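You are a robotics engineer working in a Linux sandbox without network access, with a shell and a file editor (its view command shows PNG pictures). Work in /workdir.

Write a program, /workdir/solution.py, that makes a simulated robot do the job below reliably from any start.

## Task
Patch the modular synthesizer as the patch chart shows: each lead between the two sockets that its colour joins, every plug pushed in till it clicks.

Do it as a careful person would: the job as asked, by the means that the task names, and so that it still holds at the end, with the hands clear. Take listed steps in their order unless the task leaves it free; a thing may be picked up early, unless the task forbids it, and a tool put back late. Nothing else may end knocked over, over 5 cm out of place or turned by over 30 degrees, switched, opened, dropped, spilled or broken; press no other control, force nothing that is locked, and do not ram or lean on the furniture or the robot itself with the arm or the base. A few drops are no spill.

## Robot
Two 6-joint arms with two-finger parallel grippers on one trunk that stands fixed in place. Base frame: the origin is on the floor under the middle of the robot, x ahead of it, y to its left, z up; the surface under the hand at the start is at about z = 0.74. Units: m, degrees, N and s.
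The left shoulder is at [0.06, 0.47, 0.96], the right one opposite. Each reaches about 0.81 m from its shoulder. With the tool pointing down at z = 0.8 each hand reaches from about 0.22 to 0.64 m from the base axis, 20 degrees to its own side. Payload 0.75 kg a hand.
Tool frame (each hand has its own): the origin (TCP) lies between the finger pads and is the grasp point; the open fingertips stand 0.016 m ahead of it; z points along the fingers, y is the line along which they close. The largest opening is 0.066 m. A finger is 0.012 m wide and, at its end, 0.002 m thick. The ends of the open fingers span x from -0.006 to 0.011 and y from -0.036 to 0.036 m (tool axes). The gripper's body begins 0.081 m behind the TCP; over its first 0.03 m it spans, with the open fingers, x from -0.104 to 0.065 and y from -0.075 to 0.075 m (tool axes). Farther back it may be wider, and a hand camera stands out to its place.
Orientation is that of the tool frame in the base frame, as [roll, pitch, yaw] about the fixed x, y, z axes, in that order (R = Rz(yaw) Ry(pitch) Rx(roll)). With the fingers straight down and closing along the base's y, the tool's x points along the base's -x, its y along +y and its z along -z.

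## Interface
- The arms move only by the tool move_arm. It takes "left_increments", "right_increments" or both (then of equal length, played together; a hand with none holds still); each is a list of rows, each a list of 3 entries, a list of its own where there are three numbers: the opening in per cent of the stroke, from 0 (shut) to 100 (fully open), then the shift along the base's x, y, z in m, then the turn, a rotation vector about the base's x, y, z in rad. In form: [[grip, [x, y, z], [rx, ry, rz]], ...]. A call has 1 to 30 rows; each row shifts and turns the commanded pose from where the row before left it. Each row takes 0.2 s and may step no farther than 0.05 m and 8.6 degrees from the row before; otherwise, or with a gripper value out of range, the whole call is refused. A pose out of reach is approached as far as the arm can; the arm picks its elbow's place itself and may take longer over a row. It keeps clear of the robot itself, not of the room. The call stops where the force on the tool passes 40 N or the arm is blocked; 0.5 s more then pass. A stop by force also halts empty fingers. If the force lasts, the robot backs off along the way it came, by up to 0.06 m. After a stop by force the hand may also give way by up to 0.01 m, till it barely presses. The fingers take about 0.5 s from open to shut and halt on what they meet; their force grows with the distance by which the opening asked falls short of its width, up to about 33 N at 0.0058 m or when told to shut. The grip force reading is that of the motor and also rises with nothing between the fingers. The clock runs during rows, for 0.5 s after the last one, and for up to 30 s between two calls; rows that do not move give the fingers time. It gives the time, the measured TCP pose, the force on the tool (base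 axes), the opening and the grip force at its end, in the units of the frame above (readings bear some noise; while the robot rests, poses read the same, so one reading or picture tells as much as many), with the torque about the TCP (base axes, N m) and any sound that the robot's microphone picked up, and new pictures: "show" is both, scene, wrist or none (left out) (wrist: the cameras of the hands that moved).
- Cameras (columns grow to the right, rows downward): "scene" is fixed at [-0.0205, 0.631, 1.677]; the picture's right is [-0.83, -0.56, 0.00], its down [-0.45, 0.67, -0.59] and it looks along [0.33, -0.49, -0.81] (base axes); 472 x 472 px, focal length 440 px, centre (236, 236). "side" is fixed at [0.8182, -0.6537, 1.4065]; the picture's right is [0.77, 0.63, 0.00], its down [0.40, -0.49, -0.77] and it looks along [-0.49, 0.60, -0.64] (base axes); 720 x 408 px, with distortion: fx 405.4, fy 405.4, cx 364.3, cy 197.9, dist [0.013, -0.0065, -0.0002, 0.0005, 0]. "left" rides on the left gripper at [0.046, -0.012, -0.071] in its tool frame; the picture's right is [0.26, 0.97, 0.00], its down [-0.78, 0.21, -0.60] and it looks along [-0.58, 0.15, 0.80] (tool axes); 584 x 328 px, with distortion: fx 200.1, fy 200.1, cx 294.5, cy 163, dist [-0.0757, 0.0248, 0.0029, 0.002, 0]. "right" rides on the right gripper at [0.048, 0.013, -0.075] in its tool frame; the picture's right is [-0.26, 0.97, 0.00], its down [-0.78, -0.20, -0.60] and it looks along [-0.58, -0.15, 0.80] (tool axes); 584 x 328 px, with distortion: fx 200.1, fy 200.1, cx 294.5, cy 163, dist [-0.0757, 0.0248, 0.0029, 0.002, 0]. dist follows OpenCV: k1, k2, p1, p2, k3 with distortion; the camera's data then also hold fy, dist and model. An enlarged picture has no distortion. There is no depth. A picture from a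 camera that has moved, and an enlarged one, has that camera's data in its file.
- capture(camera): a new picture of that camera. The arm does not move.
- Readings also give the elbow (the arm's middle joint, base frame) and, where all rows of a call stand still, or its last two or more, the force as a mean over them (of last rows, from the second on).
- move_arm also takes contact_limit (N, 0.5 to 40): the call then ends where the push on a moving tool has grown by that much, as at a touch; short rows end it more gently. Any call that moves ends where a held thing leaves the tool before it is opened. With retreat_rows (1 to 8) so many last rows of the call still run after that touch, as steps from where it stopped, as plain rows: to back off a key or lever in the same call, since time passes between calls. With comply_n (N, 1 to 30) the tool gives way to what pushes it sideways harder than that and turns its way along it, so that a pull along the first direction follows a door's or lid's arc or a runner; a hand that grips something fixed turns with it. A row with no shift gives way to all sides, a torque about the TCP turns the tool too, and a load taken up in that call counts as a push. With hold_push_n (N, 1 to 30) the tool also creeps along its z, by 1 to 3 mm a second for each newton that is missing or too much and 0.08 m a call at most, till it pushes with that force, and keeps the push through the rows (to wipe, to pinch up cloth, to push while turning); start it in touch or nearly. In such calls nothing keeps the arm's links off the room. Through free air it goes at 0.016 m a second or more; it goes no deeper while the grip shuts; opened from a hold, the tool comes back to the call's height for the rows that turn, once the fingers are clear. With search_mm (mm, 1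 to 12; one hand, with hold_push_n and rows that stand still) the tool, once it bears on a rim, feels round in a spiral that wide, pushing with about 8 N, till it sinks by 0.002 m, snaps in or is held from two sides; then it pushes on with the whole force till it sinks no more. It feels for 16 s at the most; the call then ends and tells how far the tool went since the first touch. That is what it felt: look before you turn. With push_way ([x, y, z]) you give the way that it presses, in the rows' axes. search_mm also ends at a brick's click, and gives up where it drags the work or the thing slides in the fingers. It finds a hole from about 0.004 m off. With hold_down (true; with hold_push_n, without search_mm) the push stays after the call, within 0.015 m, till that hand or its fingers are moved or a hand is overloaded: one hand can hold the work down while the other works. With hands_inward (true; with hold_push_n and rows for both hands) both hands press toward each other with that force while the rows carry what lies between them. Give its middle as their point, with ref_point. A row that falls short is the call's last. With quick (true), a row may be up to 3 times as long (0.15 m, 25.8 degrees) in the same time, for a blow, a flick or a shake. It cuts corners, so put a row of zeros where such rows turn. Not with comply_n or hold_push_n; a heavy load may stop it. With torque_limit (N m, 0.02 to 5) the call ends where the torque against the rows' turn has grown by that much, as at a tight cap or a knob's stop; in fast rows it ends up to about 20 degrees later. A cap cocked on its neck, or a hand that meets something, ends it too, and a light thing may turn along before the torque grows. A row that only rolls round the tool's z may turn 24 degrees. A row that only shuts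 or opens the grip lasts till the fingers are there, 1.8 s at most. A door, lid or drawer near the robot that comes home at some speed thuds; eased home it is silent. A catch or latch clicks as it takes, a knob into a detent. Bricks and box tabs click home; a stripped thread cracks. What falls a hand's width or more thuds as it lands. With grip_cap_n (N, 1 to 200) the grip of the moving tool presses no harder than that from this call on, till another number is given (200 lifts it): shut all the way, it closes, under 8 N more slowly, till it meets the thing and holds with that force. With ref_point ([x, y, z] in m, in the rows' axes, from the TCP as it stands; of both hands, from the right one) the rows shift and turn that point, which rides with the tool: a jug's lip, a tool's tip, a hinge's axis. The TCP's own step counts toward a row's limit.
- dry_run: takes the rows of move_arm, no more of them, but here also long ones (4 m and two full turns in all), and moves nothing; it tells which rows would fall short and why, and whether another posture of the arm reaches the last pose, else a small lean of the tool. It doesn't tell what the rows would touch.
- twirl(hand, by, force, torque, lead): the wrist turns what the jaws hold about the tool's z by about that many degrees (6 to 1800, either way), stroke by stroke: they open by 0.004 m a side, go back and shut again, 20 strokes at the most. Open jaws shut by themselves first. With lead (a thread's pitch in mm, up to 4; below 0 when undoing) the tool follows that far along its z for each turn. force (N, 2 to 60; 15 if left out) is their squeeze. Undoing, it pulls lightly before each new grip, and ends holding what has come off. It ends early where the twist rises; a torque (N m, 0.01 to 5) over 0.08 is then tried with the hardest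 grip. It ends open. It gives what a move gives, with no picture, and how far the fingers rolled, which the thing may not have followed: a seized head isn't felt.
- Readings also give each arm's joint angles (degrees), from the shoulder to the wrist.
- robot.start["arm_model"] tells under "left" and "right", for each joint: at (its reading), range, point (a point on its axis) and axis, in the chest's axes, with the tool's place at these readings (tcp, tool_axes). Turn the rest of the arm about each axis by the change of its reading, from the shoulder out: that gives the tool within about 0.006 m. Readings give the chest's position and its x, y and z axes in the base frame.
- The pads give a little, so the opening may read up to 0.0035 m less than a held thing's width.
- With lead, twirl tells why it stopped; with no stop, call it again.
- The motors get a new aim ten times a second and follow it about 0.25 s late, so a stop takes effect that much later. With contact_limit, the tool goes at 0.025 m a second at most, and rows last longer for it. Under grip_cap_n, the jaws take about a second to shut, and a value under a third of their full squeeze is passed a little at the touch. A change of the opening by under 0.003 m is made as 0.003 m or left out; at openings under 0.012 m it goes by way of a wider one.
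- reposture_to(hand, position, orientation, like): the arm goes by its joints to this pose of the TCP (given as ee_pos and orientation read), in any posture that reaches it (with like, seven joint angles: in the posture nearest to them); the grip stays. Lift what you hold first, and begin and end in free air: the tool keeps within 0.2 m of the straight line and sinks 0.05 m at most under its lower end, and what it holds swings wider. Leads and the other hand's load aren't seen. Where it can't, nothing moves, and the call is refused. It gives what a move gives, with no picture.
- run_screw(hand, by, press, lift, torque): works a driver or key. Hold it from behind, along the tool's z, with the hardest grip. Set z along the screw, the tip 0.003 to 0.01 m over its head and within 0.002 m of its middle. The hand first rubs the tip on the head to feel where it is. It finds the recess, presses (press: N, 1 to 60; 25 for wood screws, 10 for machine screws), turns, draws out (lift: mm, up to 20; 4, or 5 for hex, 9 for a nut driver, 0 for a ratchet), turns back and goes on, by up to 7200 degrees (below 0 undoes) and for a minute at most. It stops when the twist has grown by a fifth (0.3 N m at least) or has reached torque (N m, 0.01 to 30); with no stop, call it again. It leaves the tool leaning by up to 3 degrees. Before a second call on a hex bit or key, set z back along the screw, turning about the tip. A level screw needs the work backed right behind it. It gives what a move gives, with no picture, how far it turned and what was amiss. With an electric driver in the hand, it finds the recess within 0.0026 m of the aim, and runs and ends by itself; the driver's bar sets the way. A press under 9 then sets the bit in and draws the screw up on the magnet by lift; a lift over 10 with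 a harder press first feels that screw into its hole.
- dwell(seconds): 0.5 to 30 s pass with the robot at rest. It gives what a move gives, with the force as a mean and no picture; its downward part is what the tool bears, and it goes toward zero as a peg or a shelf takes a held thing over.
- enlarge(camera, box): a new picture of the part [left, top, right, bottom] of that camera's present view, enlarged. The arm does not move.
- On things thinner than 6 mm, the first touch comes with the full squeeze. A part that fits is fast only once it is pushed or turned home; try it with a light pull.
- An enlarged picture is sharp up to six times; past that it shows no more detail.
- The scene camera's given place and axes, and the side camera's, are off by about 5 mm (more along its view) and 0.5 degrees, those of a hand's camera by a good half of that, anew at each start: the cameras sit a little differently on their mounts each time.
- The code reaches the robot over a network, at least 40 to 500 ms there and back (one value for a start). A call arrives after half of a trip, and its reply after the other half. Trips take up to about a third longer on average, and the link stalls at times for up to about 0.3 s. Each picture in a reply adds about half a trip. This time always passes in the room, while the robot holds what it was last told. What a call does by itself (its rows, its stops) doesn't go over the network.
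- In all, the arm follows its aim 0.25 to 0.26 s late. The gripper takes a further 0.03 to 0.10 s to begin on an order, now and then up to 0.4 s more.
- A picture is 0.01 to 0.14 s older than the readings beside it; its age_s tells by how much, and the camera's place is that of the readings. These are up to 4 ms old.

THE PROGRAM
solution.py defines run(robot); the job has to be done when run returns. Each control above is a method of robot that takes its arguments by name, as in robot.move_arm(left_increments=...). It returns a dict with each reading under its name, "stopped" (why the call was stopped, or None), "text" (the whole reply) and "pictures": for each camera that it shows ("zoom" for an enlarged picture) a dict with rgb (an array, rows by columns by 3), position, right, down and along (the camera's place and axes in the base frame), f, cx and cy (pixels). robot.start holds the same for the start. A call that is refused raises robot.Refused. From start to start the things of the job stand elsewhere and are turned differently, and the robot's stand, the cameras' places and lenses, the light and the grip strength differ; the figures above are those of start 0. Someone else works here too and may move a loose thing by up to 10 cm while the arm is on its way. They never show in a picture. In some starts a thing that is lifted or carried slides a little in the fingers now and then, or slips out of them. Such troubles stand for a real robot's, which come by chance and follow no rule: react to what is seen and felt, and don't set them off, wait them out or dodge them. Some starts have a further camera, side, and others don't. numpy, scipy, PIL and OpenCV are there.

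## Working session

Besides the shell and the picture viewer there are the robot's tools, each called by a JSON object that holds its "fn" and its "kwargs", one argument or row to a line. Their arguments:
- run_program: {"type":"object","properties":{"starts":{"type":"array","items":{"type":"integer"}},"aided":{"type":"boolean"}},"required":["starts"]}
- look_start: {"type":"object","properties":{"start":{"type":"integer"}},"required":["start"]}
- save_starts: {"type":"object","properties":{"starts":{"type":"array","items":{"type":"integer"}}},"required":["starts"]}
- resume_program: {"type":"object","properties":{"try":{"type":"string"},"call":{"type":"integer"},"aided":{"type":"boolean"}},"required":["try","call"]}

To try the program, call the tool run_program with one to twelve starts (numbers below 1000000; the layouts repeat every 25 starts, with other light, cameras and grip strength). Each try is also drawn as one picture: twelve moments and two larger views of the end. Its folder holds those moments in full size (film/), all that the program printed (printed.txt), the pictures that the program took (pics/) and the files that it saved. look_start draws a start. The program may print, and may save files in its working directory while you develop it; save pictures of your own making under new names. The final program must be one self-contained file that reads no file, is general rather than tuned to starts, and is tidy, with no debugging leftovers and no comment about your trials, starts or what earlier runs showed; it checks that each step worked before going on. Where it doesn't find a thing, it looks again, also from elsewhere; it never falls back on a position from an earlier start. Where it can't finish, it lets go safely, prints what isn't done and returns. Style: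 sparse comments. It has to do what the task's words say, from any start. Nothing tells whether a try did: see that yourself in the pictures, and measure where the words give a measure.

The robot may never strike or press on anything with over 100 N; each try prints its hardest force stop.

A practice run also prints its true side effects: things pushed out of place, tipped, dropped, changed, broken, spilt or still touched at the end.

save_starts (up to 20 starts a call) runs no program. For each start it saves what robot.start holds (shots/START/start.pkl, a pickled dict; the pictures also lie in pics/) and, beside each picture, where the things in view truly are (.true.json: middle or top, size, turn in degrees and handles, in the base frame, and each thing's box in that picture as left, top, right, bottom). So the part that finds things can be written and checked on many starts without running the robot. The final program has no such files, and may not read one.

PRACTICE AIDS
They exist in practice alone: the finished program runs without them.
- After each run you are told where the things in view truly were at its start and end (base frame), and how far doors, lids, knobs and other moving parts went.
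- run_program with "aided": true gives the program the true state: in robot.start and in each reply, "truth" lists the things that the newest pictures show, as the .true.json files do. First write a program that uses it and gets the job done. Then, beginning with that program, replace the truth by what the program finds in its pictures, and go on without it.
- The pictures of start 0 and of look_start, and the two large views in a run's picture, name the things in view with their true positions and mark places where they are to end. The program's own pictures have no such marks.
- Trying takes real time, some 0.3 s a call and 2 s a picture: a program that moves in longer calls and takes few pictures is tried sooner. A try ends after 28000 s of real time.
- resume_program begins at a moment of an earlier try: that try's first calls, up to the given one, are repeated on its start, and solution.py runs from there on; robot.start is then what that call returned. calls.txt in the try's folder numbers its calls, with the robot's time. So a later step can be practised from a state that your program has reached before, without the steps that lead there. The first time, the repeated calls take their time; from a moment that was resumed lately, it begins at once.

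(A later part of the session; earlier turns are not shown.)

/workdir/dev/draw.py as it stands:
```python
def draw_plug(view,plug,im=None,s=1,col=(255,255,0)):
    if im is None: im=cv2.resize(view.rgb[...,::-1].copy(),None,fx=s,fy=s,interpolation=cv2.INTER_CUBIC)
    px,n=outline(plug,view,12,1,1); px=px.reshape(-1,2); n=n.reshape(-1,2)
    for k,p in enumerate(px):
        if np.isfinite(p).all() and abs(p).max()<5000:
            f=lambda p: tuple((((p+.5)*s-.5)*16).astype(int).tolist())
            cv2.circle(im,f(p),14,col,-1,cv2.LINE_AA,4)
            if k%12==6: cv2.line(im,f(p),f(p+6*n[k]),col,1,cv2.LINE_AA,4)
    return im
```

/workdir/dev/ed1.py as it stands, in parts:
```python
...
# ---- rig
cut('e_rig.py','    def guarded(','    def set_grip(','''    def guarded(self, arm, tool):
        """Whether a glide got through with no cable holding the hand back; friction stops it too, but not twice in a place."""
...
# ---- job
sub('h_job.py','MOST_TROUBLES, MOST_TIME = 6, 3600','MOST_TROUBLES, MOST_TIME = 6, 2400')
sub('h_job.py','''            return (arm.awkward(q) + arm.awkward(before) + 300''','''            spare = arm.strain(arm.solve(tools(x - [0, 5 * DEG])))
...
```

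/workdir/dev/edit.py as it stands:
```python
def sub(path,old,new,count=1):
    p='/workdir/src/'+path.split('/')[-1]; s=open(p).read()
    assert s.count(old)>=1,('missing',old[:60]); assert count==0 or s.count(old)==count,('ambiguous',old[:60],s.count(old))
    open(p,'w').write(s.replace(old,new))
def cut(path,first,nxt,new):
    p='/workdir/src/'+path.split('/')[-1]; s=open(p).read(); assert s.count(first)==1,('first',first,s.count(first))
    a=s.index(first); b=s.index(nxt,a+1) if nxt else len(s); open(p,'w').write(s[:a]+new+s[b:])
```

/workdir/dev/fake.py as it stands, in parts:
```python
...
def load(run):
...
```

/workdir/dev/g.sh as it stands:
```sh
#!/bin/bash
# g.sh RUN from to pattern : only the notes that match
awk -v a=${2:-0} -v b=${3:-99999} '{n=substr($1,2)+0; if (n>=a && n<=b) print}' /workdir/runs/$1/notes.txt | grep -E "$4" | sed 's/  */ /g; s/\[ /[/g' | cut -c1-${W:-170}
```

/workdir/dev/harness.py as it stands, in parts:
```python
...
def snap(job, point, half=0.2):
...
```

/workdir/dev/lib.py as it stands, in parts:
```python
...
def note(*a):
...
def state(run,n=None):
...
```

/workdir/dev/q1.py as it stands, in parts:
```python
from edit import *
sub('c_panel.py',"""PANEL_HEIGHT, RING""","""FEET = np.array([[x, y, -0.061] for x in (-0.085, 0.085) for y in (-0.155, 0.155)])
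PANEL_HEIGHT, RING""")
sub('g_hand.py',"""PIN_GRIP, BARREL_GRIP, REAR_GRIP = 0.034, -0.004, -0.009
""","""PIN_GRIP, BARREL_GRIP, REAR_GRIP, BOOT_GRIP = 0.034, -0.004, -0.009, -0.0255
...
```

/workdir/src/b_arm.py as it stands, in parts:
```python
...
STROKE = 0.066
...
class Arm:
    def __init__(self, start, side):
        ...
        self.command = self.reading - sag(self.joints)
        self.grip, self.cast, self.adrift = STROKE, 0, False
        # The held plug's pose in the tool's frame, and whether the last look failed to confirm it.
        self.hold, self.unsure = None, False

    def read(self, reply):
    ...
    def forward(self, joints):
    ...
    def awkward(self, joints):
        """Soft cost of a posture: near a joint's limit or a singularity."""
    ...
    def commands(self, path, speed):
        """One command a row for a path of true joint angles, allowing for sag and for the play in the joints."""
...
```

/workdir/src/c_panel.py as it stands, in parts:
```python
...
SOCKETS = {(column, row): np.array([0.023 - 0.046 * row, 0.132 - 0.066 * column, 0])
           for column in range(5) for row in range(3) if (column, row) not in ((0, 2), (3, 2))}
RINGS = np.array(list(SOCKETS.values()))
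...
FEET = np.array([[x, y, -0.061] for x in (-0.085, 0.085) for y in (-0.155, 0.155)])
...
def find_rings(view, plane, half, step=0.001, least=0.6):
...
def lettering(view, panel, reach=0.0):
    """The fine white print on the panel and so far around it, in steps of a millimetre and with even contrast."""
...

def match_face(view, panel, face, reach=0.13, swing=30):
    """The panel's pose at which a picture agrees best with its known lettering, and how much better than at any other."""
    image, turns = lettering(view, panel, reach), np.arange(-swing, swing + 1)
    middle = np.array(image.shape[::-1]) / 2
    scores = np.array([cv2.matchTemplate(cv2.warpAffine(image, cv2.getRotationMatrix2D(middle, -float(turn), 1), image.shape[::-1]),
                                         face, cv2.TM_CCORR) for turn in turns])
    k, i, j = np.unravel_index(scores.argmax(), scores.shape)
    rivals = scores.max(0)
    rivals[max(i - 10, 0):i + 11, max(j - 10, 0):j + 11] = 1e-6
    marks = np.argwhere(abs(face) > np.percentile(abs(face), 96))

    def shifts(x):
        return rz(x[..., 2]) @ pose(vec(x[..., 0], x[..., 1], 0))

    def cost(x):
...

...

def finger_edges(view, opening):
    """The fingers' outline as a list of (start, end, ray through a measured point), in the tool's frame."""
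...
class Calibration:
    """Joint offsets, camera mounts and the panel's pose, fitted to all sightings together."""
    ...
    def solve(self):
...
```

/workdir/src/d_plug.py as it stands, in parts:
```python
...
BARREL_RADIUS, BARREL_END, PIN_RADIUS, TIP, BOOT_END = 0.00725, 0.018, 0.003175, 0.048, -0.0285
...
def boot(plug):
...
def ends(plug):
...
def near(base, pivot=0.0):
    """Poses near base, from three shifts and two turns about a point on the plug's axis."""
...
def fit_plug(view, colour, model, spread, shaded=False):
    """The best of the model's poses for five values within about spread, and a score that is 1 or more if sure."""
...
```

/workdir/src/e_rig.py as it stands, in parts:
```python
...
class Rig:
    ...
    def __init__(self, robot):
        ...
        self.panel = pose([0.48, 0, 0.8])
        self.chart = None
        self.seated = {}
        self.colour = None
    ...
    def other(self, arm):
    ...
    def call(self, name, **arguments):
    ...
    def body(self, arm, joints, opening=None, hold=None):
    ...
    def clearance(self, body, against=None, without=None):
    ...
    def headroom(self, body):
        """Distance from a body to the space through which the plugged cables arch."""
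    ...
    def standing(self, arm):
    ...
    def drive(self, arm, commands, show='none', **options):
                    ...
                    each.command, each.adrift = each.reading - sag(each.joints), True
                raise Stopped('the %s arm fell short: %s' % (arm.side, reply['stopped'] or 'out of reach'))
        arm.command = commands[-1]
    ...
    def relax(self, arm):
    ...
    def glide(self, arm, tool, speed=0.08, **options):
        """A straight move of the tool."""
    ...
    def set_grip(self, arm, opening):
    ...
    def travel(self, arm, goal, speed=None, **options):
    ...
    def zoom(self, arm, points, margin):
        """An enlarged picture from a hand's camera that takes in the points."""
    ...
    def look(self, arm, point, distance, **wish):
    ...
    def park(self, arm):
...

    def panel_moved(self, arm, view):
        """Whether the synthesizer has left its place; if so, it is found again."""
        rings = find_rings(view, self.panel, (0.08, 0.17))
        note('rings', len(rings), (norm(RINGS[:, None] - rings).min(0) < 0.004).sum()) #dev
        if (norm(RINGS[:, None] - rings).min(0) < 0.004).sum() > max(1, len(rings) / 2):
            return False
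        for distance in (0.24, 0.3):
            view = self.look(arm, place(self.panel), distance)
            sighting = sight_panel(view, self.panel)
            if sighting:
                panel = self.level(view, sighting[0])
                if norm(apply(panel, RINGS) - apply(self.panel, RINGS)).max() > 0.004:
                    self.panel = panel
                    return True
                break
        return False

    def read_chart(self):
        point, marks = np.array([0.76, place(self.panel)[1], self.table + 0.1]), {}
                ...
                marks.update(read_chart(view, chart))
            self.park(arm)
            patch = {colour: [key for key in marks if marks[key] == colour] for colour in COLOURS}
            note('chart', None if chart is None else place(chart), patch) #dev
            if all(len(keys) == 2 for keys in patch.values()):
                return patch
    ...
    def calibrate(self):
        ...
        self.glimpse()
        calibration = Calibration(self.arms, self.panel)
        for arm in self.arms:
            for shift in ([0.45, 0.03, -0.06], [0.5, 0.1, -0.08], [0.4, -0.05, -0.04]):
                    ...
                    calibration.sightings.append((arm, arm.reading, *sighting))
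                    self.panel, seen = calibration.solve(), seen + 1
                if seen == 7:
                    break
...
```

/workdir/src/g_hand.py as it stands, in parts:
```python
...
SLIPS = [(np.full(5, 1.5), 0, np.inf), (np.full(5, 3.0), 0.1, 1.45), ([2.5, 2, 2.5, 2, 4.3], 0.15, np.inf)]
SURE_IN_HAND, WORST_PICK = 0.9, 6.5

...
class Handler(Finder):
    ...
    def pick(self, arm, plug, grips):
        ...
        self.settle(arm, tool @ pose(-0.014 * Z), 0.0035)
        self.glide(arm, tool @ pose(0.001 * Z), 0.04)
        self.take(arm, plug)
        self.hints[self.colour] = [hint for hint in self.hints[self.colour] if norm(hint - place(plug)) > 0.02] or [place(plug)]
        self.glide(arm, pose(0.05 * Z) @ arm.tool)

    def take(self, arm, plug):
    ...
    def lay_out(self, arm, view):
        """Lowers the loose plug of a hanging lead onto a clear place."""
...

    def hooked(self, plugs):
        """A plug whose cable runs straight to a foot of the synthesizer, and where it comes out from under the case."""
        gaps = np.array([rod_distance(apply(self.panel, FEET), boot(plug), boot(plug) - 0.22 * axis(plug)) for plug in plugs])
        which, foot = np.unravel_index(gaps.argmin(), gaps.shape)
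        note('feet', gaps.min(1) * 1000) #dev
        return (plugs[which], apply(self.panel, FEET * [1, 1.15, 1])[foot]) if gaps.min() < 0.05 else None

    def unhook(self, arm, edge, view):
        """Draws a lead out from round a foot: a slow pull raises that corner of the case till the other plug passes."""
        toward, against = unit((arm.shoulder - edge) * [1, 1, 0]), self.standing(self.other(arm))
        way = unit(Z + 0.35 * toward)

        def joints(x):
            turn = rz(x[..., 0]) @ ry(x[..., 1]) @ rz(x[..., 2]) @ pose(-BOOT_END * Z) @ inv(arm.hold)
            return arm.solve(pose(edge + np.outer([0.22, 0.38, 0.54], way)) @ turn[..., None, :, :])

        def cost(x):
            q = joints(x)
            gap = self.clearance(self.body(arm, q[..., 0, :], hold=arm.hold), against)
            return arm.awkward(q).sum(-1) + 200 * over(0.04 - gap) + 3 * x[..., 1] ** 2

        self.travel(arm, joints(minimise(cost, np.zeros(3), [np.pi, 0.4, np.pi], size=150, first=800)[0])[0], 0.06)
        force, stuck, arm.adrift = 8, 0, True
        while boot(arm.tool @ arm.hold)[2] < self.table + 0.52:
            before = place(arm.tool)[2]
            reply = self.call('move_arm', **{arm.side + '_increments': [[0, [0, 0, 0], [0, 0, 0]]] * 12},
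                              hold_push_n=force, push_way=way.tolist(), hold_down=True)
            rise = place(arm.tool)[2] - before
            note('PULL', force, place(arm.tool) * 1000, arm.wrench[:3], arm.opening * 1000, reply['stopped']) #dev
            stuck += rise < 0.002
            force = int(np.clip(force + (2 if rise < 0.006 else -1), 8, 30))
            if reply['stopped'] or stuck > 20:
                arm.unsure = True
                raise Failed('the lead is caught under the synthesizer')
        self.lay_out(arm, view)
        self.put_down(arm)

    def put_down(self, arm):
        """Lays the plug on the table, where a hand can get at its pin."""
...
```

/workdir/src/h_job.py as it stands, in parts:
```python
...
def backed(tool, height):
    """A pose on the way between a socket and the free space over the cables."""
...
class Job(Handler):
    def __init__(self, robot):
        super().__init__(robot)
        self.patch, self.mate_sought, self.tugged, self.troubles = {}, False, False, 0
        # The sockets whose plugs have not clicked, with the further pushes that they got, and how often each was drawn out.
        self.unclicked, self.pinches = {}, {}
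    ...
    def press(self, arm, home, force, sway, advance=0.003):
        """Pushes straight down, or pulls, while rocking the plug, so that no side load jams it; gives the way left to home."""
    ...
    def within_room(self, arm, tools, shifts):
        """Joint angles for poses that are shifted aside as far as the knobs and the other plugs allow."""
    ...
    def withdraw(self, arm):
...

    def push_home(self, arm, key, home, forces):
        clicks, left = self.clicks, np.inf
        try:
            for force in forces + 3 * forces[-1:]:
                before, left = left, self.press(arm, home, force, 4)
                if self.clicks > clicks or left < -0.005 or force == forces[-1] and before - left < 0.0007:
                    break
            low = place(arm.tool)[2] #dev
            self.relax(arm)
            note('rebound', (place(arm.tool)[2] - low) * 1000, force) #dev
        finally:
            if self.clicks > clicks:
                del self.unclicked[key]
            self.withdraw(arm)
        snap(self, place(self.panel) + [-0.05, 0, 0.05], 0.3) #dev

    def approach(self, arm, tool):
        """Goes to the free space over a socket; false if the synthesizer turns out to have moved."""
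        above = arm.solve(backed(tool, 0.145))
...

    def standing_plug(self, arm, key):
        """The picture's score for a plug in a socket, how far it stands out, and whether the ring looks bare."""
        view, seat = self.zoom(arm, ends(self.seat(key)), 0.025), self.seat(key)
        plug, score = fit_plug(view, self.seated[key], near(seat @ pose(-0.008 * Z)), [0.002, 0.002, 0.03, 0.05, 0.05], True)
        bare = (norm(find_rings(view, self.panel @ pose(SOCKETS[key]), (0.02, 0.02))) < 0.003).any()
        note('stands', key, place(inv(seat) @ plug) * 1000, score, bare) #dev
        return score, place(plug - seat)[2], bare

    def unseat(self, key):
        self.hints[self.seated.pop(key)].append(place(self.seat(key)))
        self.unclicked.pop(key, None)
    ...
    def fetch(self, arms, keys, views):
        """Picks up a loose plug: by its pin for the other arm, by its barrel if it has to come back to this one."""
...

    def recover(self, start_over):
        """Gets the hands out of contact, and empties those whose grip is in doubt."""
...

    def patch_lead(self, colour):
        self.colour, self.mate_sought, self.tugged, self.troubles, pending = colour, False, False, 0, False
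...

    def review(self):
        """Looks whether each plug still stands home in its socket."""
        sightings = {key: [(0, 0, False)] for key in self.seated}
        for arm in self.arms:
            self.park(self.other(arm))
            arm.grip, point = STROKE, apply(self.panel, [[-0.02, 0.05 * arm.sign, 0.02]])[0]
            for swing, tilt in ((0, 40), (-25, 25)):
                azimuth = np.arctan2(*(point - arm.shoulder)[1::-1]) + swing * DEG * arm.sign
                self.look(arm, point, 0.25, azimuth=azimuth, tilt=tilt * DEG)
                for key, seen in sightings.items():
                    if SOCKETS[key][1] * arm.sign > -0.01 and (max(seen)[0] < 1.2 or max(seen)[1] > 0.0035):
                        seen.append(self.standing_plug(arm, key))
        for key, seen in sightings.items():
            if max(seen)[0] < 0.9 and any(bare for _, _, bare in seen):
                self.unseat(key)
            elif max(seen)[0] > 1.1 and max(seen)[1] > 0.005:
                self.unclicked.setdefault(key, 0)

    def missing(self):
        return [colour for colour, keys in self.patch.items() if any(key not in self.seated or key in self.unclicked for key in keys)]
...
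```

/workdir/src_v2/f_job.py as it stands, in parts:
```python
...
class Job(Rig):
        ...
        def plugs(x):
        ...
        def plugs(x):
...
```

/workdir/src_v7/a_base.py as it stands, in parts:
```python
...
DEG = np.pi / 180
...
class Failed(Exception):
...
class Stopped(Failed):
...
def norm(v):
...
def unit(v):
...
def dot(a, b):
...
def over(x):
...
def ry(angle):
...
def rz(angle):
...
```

```bash
cd /workdir; cp -r src src_v8; cd dev; cat > e1.py <<'E'
from edit import *
cut('g_hand.py','    def hooked(self','    def put_down(','''    def hooked(self, plugs):
        """A plug whose cable runs straight to a foot of the synthesizer, and where it comes out from under the case."""
        feet = apply(self.panel, FEET)
        gaps = np.array([rod_distance(feet, boot(plug), boot(plug) - 0.22 * axis(plug)) for plug in plugs])
        which, foot = np.unravel_index(gaps.argmin(), gaps.shape)
        note('feet', gaps.min(1) * 1000) #dev
        return (plugs[which], feet[foot] + 0.03 * unit(boot(plugs[which]) - feet[foot])) if gaps.min() < 0.05 else None

    def unhook(self, arm, edge, view):
        """Draws a lead out from round a foot: a slow pull raises that corner of the case till the other plug passes."""
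        against = self.standing(self.other(arm))

        def joints(x):
            turn = rz(x[..., 0]) @ ry(x[..., 1]) @ rz(x[..., 2]) @ pose(-BOOT_END * Z) @ inv(arm.hold)
            return arm.solve(pose(edge + np.outer([0.19, 0.36, 0.55], Z)) @ turn[..., None, :, :])

        def cost(x):
            q = joints(x)
            gap = self.clearance(self.body(arm, q[..., 0, :], hold=arm.hold), against)
            return arm.awkward(q).sum(-1) + 200 * over(0.04 - gap) + 3 * x[..., 1] ** 2 + 2 * over(70 * DEG - q[..., 1, 2]) ** 2

        self.travel(arm, joints(minimise(cost, np.zeros(3), [np.pi, 0.4, np.pi], size=150, first=800)[0])[0], 0.06)
        aim, arm.unsure = arm.forward(arm.command), True
        while boot(arm.tool @ arm.hold)[2] < self.table + 0.52:
            force = arm.wrench[:3]
            note('PULL', place(arm.tool) * 1000, force, arm.opening * 1000, arm.joints / DEG) #dev
            if norm(force) > MOST_PULL or place(aim - arm.tool)[2] > 0.08:
                self.relax(arm)
                raise Failed('the lead is caught under the synthesizer')
            # Giving way sideways keeps the pull upright.
            aim = pose(np.r_[0.00012 * force[:2], 0.005] if force[2] < -14 else 0.012 * Z) @ aim
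            self.drive(arm, np.linspace(arm.command, arm.solve(aim), 3)[1:])
        self.lay_out(arm, view)
        self.put_down(arm)

''')
sub('g_hand.py','SURE_IN_HAND, WORST_PICK = 0.9, 6.5','SURE_IN_HAND, WORST_PICK, MOST_PULL = 0.9, 6.5, 35')
sub('g_hand.py','''        self.glide(arm, tool @ pose(0.001 * Z), 0.04)
''','''        self.glide(arm, tool @ pose(0.001 * Z), 0.04)
        if arm.wrench[2] > 14:
            note('LEANS', arm.wrench[:3]) #dev
            self.relax(arm)
''')

# the panel's lettering
sub('e_rig.py','''        self.chart = None
''','''        self.chart = self.face = None
''')
cut('e_rig.py','    def panel_moved(','    def read_chart(','''    def panel_moved(self, arm, view):
        """Whether the synthesizer has left its place; if so, it is found again."""
        for distance in (None, 0.24, 0.32):
            if distance:
                view = self.look(arm, place(self.panel), distance)
            panel, lead = match_face(view, self.panel, self.face)
            note('face', distance, norm(apply(panel, RINGS) - apply(self.panel, RINGS)).max() * 1000, lead) #dev
            if norm(apply(panel, RINGS) - apply(self.panel, RINGS)).max() < 0.004:
                break
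            if distance and lead > 1.25:
                self.panel = panel
                return True
        return False

''')
sub('e_rig.py','''        calibration = Calibration(self.arms, self.panel)
''','''        calibration, faces = Calibration(self.arms, self.panel), []
''')
sub('e_rig.py','''                    self.panel, seen = calibration.solve(), seen + 1
''','''                    faces.append(lettering(view, view.pose @ inv(sighting[0])))
                    self.panel, seen = calibration.solve(), seen + 1
''')
sub('e_rig.py','''            self.park(arm)
        note('calibrated',''','''            self.park(arm)
        self.face = np.mean(faces, 0)
        self.face /= np.sqrt(blur(self.face ** 2, 15)) + 0.1
        note('calibrated',''')
E
python3 e1.py; cat > r6.py <<'E'
from lib import *
data=pickle.load(open('reg.pkl','rb')); D=[]
for r,panel,cal,test,st,patch in data:
    face=np.mean([lettering(View(*p),pl) for p,pl in cal],0); face/=np.sqrt(blur(face**2,15))+0.1
    d=[norm(apply(match_face(View(*p),panel,face,0.02,5)[0],RINGS)-apply(panel,RINGS)).max()*1000 for i,p in test]; D+=d; print(r,np.round(d,1))
E
OMP_NUM_THREADS=1 python3 r6.py; cat > k2.py <<'E'
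import glob,re,numpy as np
F=[]
for f in glob.glob('/workdir/runs/02[018]_*/notes.txt'):
    L=open(f).read().split('\n')
    for i,l in enumerate(L):
        if 'gripped' in l:
            prev=[x for x in L[max(i-25,0):i] if ' miss ' in x or 'close' in x or 'taker sees' in x]
            kind=[x for x in prev if ' miss ' not in x]
            if kind and 'close' in kind[-1]: F.append(float(re.findall(r'\[([^\]]*)\]',prev[-1])[-1].split()[2]))
F=np.array(F); print(len(F),np.percentile(F,[5,25,50,75,90,95,99,100]))
E
python3 k2.py
```

```text
125 [0. 1. 1. 0. 1. 0. 0. 1. 0. 0.]
126 [1.4 0.  0.  0.  1.  1.  0.1 1.  1.4]
127 [0.  1.3 1.  1.  0.  2.2 1.  0.  1.4 1. ]
133 [0.  1.5 1.  1.  0.  2.4 0.  0.9 0.  1. ]
135 [1.4 0.  1.4 1.  1.  0.  0.  1.  0.  1. ]
136 [1.  1.  1.4 1.4 2.  1.  0.  2.3 1.4 1.4]
138 [0. 0. 0. 1. 1. 0. 1. 0. 1. 0. 1. 1.]
139 [1.  1.  1.  1.  1.  1.4 1.  1.4 1.4 1.4]
140 [0.  0.  0.  0.  1.4 1.  1.  0.  1.4 0.1 0. ]
142 [0.  1.  1.  1.4 1.  1.  0.  1.  0.  0.  1. ]
144 [1.  0.  1.4 2.2 0.  1.  1.  0.  0.  0. ]
145 [1.  0.  1.  1.4 1.  1.4 0.  1.  1.4 2. ]
299 [ 1.8    3.25   5.8    8.5   11.2   13.51  17.776 30.1  ]
```

```bash
cd /workdir/dev; cat > e2.py <<'E'
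from edit import *
cut('c_panel.py','def match_face(','def finger_edges(','''def match_face(view, panel, face, reach=0.13, swing=30):
    """The panel's pose at which a picture agrees best with its known lettering, and how much better than at any other."""
    image = lettering(view, panel, reach)
    size = image.shape[::-1]
    turned = (cv2.warpAffine(image, cv2.getRotationMatrix2D(np.divide(size, 2), -turn, 1), size)
              for turn in range(-swing, swing + 1))
    scores = over(np.array([cv2.matchTemplate(each, face, cv2.TM_CCORR) for each in turned])) + 1e-6
    peak = ndimage.maximum_filter(scores.max(0), 21) == scores.max()
    turn, x, y = ndimage.center_of_mass(over(scores - 0.7 * scores.max()) * peak)
    return (panel @ rz((turn - swing) * DEG) @ pose([0.001 * x - reach, 0.001 * y - reach, 0]),
            scores.max() / scores[:, ~peak].max(initial=1e-6))


''')
E
python3 e2.py; OMP_NUM_THREADS=1 python3 r6.py; cat > r4.py <<'E'
from lib import *
import time
data=pickle.load(open('reg.pkl','rb')); out=[]
for r,panel,cal,test,st,patch in data:
    if r==126: continue
    face=np.mean([lettering(View(*p),pl) for p,pl in cal],0); face/=np.sqrt(blur(face**2,15))+0.1
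    col={k:c for c in patch for k in patch[c]}
    for i,key,p in st:
        v=View(*p); t=time.time(); pn,u=match_face(v,panel,face,0.008,0); t=time.time()-t; res=[]
        seat=pn@pose(SOCKETS[key]+BARREL_END*Z)@ry(np.pi)
        for model in (lambda x: near(seat@pose(-0.008*Z))(x), lambda x: near(seat)(np.concatenate([x[...,:2],0.001-abs(x[...,2:3]),x[...,3:]],-1))):
            plug,score=fit_plug(v,col[key],model,[0.0005,0.0005,0.03,0.02,0.02],True); res+=[place(plug-seat)[2]*1000,score]
        d=apply(pn,SOCKETS[key][None])[0]-apply(panel,SOCKETS[key][None])[0]
        out.append([r,i,*key,*res,*d[:2]*1000])
out=np.array(out); pickle.dump(out,open('st.pkl','wb')); print(t)
odd=(out[:,0]==140)&(out[:,2]==3)&(out[:,3]==0); print(out[odd]); o=out[~odd]
for a in (4,6):
    k=o[:,a+1]>1.1; print(k.sum(),len(o),o[k,a].mean(),o[k,a].std(),np.sort(o[k,a])[[0,1,2,-6,-5,-4,-3,-2,-1]])
print(np.sort(norm(out[:,8:]))[-8:])
E
OMP_NUM_THREADS=1 python3 r4.py
```

```text
125 [0.3 0.7 0.7 0.6 0.8 0.6 0.4 0.9 0.4 0.2]
126 [0.9 0.5 0.4 0.3 1.1 1.2 0.4 0.5 1.1]
127 [0.6 0.6 0.8 0.8 0.6 1.7 0.5 0.3 1.  1.5]
133 [0.1 0.8 0.9 1.3 0.3 2.5 0.2 0.6 0.2 0.7]
135 [1.5 0.2 1.2 1.3 0.5 0.2 0.3 0.9 0.2 0.5]
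136 [1.3 0.8 1.3 1.1 1.7 0.9 0.3 2.7 0.8 1.3]
138 [0.3 0.2 0.3 0.8 1.2 0.2 1.1 0.4 0.6 0.2 0.8 1. ]
139 [0.5 0.9 0.7 0.7 0.5 1.4 0.9 1.7 1.4 1.4]
140 [0.4 0.3 0.3 0.4 1.1 1.  0.9 0.5 1.1 0.4 0.5]
142 [0.4 0.8 0.5 1.4 0.5 0.6 0.4 0.5 0.6 0.5 0.7]
144 [0.6 0.3 1.3 1.7 0.4 0.7 0.7 0.3 0.4 0.6]
145 [1.3 0.5 0.8 1.6 1.5 0.8 0.4 0.8 1.7 2.5]
0.013974189758300781
[[140.   314.     3.     0.     3.45   1.57  -0.08   1.58   0.31   0.54]
 [140.   557.     3.     0.     4.04   1.74   4.03   1.74   1.6   -1.14]
 [140.   562.     3.     0.     4.55   1.03   4.56   1.01   0.78   0.08]]
123 132 0.07033969559004458 1.0213006995170897 [-6.6  -4.12 -3.17  1.14  1.16  1.29  1.33  1.39  1.4 ]
124 132 0.2329775991989125 0.5367262213914296 [-1.   -1.   -1.    1.14  1.15  1.3   1.34  1.39  1.86]
[3.64 3.8  3.9  3.93 3.94 4.18 4.24 5.01]
```

```bash
cd /workdir/dev; W=330 ./g.sh 028_start126 0 9999 "TROUBLE" | head -4; n=$(grep -m1 "passed its limit" ../runs/028_start126/notes.txt | sed 's/^\[\([0-9]*\).*/\1/'); echo $n; cat > k3.py <<E
from lib import *
run='028_start126'; J=state(run,$n); st,L=load(run)
for i,(n,k,r) in enumerate(L,1):
    if $n-3<=i<=$n+8 and 'left_ee_pos' in r:
        for a in J.arms: a.read(r)
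        for a in J.arms:
            if a.side+'_increments' in k: print(i,n,a.side,len(k[a.side+'_increments']),place(inv(J.panel)@a.tool)*1000,a.wrench[:3],'clear',round(float(J.clearance(J.standing(a)))*1000,1),'head',round(float(J.headroom(J.standing(a)))*1000,1),(r['stopped'] or '')[:200])
E
OMP_NUM_THREADS=1 python3 k3.py
```

```text
[412 1042s] TROUBLE the right arm fell short: stopped in row 11 (right hand): the force on the tool passed its limit at 40 N (the readings are from after the stop); the commanded pose is now the measured one
[415 1046s] TROUBLE the right arm fell short: stopped in row 9 (right hand): the force on the tool passed its limit at 40 N (the readings are from after the stop); the commanded pose is now the measured one
[418 1050s] TROUBLE the right arm fell short: stopped in row 9 (right hand): the force on the tool passed its limit at 40 N (the readings are from after the stop); the commanded pose is now the measured one
[536 1308s] TROUBLE the pin did not find its socket
412
409 move_arm right 5 [  22.56 -132.09   27.76] [ 2.7  1.4 -1.8] clear -31.8 head -73.2 
410 move_arm right 2 [  22.58 -132.01   27.85] [-1.32 -0.51 -0.38] clear -31.7 head -77.4 
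411 move_arm right 5 [   2.35 -139.89   72.82] [ 6.5  3.9 -2.9] clear 13.3 head -52.9 
412 move_arm right 12 [ -35.23 -152.42  121.36] [ 2.8  2.2 -4.2] clear 62.4 head -33.4 stopped in row 11 (right hand): the force on the tool passed its limit at 40 N (the readings are from after the stop); the commanded pose is now the measured one
415 move_arm right 12 [ -54.08 -154.93  120.08] [ 2.6  4.3 -4.9] clear 62.4 head -29.7 stopped in row 9 (right hand): the force on the tool passed its limit at 40 N (the readings are from after the stop); the commanded pose is now the measured one
418 move_arm right 12 [ -69.34 -158.38  124.09] [ 2.3  2.8 -5.1] clear 68.2 head -24.6 stopped in row 9 (right hand): the force on the tool passed its limit at 40 N (the readings are from after the stop); the commanded pose is now the measured one
```

```bash
cd /workdir/dev; cat > e3.py <<'E'
from edit import *
sub('b_arm.py','''        self.grip, self.cast, self.adrift = STROKE, 0, False
''','''        self.grip, self.cast, self.adrift, self.held_down = STROKE, 0, False, False
''')
sub('e_rig.py','''                raise Stopped('the %s arm fell short''','''                arm.held_down = bool(reply['stopped']) and place(arm.forward(commands[-1]) - arm.tool)[2] > 0.01
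                raise Stopped('the %s arm fell short''')
cut('h_job.py','    def push_home(','    def approach(','''    def push_home(self, arm, key, home, forces):
        clicks, left, rebound = self.clicks, np.inf, 0
        try:
            for force in forces + 3 * forces[-1:]:
                before, left = left, self.press(arm, home, force, 4)
                if self.clicks > clicks or left < -0.005 or force == forces[-1] and before - left < 0.0007:
                    break
            self.relax(arm)
            rebound = place(arm.tool - home)[2] - left
            note('rebound', rebound * 1000, force) #dev
        finally:
            # A plug that clicks on a pinched cable springs out again.
            if self.clicks > clicks and (rebound < 0.0018 or self.pinches.get(key, 0) > 1):
                del self.unclicked[key]
            self.withdraw(arm)
        snap(self, place(self.panel) + [-0.05, 0, 0.05], 0.3) #dev

''')
cut('h_job.py','    def standing_plug(','    def unseat(','''    def standing_plug(self, arm, key):
        """The picture's score for a plug in a socket, how far it stands out, and whether the ring looks bare."""
        view = self.zoom(arm, ends(self.seat(key)), 0.025)
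        seat = match_face(view, self.panel, self.face, 0.008, 0)[0] @ inv(self.panel) @ self.seat(key)
        plug, score = fit_plug(view, self.seated[key], near(seat @ pose(-0.008 * Z)), [0.0005, 0.0005, 0.03, 0.02, 0.02], True)
        bare = (norm(find_rings(view, self.panel @ pose(SOCKETS[key]), (0.02, 0.02))) < 0.003).any()
        note('stands', key, place(inv(seat) @ plug) * 1000, score, bare) #dev
        return score, place(plug - seat)[2], bare

''')
cut('h_job.py','    def recover(','    def patch_lead(','''    def slip_out(self, arm):
        """Draws an empty hand sideways out of a cable's loop: first away from the lead in work, next time the other way."""
        side, lead = unit(axis(arm.tool, 1) * [1, 1, 0]), np.mean([place(self.seat(key)) for key in self.patch[self.colour]], 0)
        side *= np.sign(dot(side, place(arm.tool) - lead)) * (-1) ** self.snags
        self.snags += 1
        slack = pose(-np.clip(self.clearance(self.standing(arm)) - 0.02, 0, 0.03) * Z) @ arm.tool
        note('SLIP OUT', side) #dev
        self.glide(arm, slack, 0.05)
        self.glide(arm, arm.forward(self.within_room(arm, slack, 0.11 * side[None])[0]), 0.05)

    def recover(self, start_over):
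        """Gets the hands out of contact, and empties those whose grip is in doubt."""
        self.call('dwell', seconds=0.5)
        for arm in self.arms:
            held_down, arm.held_down = arm.held_down, False
            with suppress(Unreachable):
                if held_down and arm.hold is None and self.headroom(self.standing(arm)) < 0.03:
                    self.slip_out(arm)
            if arm.hold is not None and arm.opening < 0.0015:
                arm.hold = None
                self.hints[self.colour].append(place(arm.tool))
            if arm.hold is None and arm.grip < 0.01:
                self.set_grip(arm, 0.026)
            with suppress(Unreachable):
                if self.clearance(self.standing(arm)) < 0.02:
                    self.glide(arm, pose(0.04 * Z) @ arm.tool)
            with suppress(Unreachable):
                if min(self.clearance(self.standing(arm)) - 0.02, self.headroom(self.standing(arm))) < 0:
                    self.glide(arm, backed(arm.tool, 0.09), 0.05)
        for arm in self.arms:
            if arm.hold is not None and (start_over or arm.unsure):
                self.put_down(arm)

''')
sub('h_job.py','''        self.patch, self.mate_sought, self.tugged, self.troubles = {}, False, False, 0
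''','''        self.patch, self.mate_sought, self.tugged, self.troubles, self.snags = {}, False, False, 0, 0
''')
cut('h_job.py','    def review(','    def missing(','''    def review(self):
        """Looks whether each plug still stands home in its socket."""
        sightings = {key: [] for key in self.seated}
        for arm in self.arms:
            self.park(self.other(arm))
            arm.grip, point = STROKE, apply(self.panel, [[-0.02, 0.05 * arm.sign, 0.02]])[0]
            for swing, tilt in ((0, 40), (-25, 25)):
                azimuth = np.arctan2(*(point - arm.shoulder)[1::-1]) + swing * DEG * arm.sign
                self.panel_moved(arm, self.look(arm, point, 0.25, azimuth=azimuth, tilt=tilt * DEG), 0.007)
                for key, seen in sightings.items():
                    if SOCKETS[key][1] * arm.sign > -0.01:
                        seen.append(self.standing_plug(arm, key))
        for key, seen in sightings.items():
            if max(seen)[0] < 0.9 and any(bare for _, _, bare in seen):
                self.unseat(key)
            elif any(score > 1.1 and height > 0.0026 for score, height, _ in seen):
                self.unclicked.setdefault(key, 0)

''')
sub('e_rig.py','def panel_moved(self, arm, view):','def panel_moved(self, arm, view, tolerance=0.004):')
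sub('e_rig.py','''apply(self.panel, RINGS)).max() < 0.004:
                break''','''apply(self.panel, RINGS)).max() < tolerance:
                break''')
E
python3 e3.py; cat > x16.py <<'E'
def experiment(robot):
    start=int(os.getcwd().split('start')[-1]); lay=start%25; var=start//25
    J=Job(robot); J.calibrate(); J.patch=J.read_chart()
    J.colour={4:'orange',6:'blue',7:'red'}[lay]
    def spy(self):
        out={}
        for cam in ('scene','side'):
            if cam in _CAMS and len(out)<3:
                for t in robot.capture(camera=cam)['truth']:
                    p=np.round(np.array(t.get('centre',[0,0,0]))*1000).astype(int).tolist()
                    if 'amplifier' in t['name'] or t['name']=='modular synthesizer' or J.colour+' synthesizer plug' in t['name'] and p[2]<900: out[t['name'][:9]+str(len(out))*('plug' in t['name'])]=p
        return out
    Job.spy=spy
    note('BEGIN',J.spy(),place(J.panel)*1000)
    for k in range(2):
        try:
            J.tugged=False; J.fetch(J.arms,J.patch[J.colour],14); note('END',J.spy(),place(J.panel)*1000); snap(J,place(J.panel),0.5); break
        except Failed as e:
            note('TROUBLE',e,J.spy()); snap(J,place(J.panel),0.4)
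            if 'missed' not in str(e): break
            J.recover(False)
E
cd ..; python3 dev/build.py dev/x16.py
```

```text
2077 lines
```

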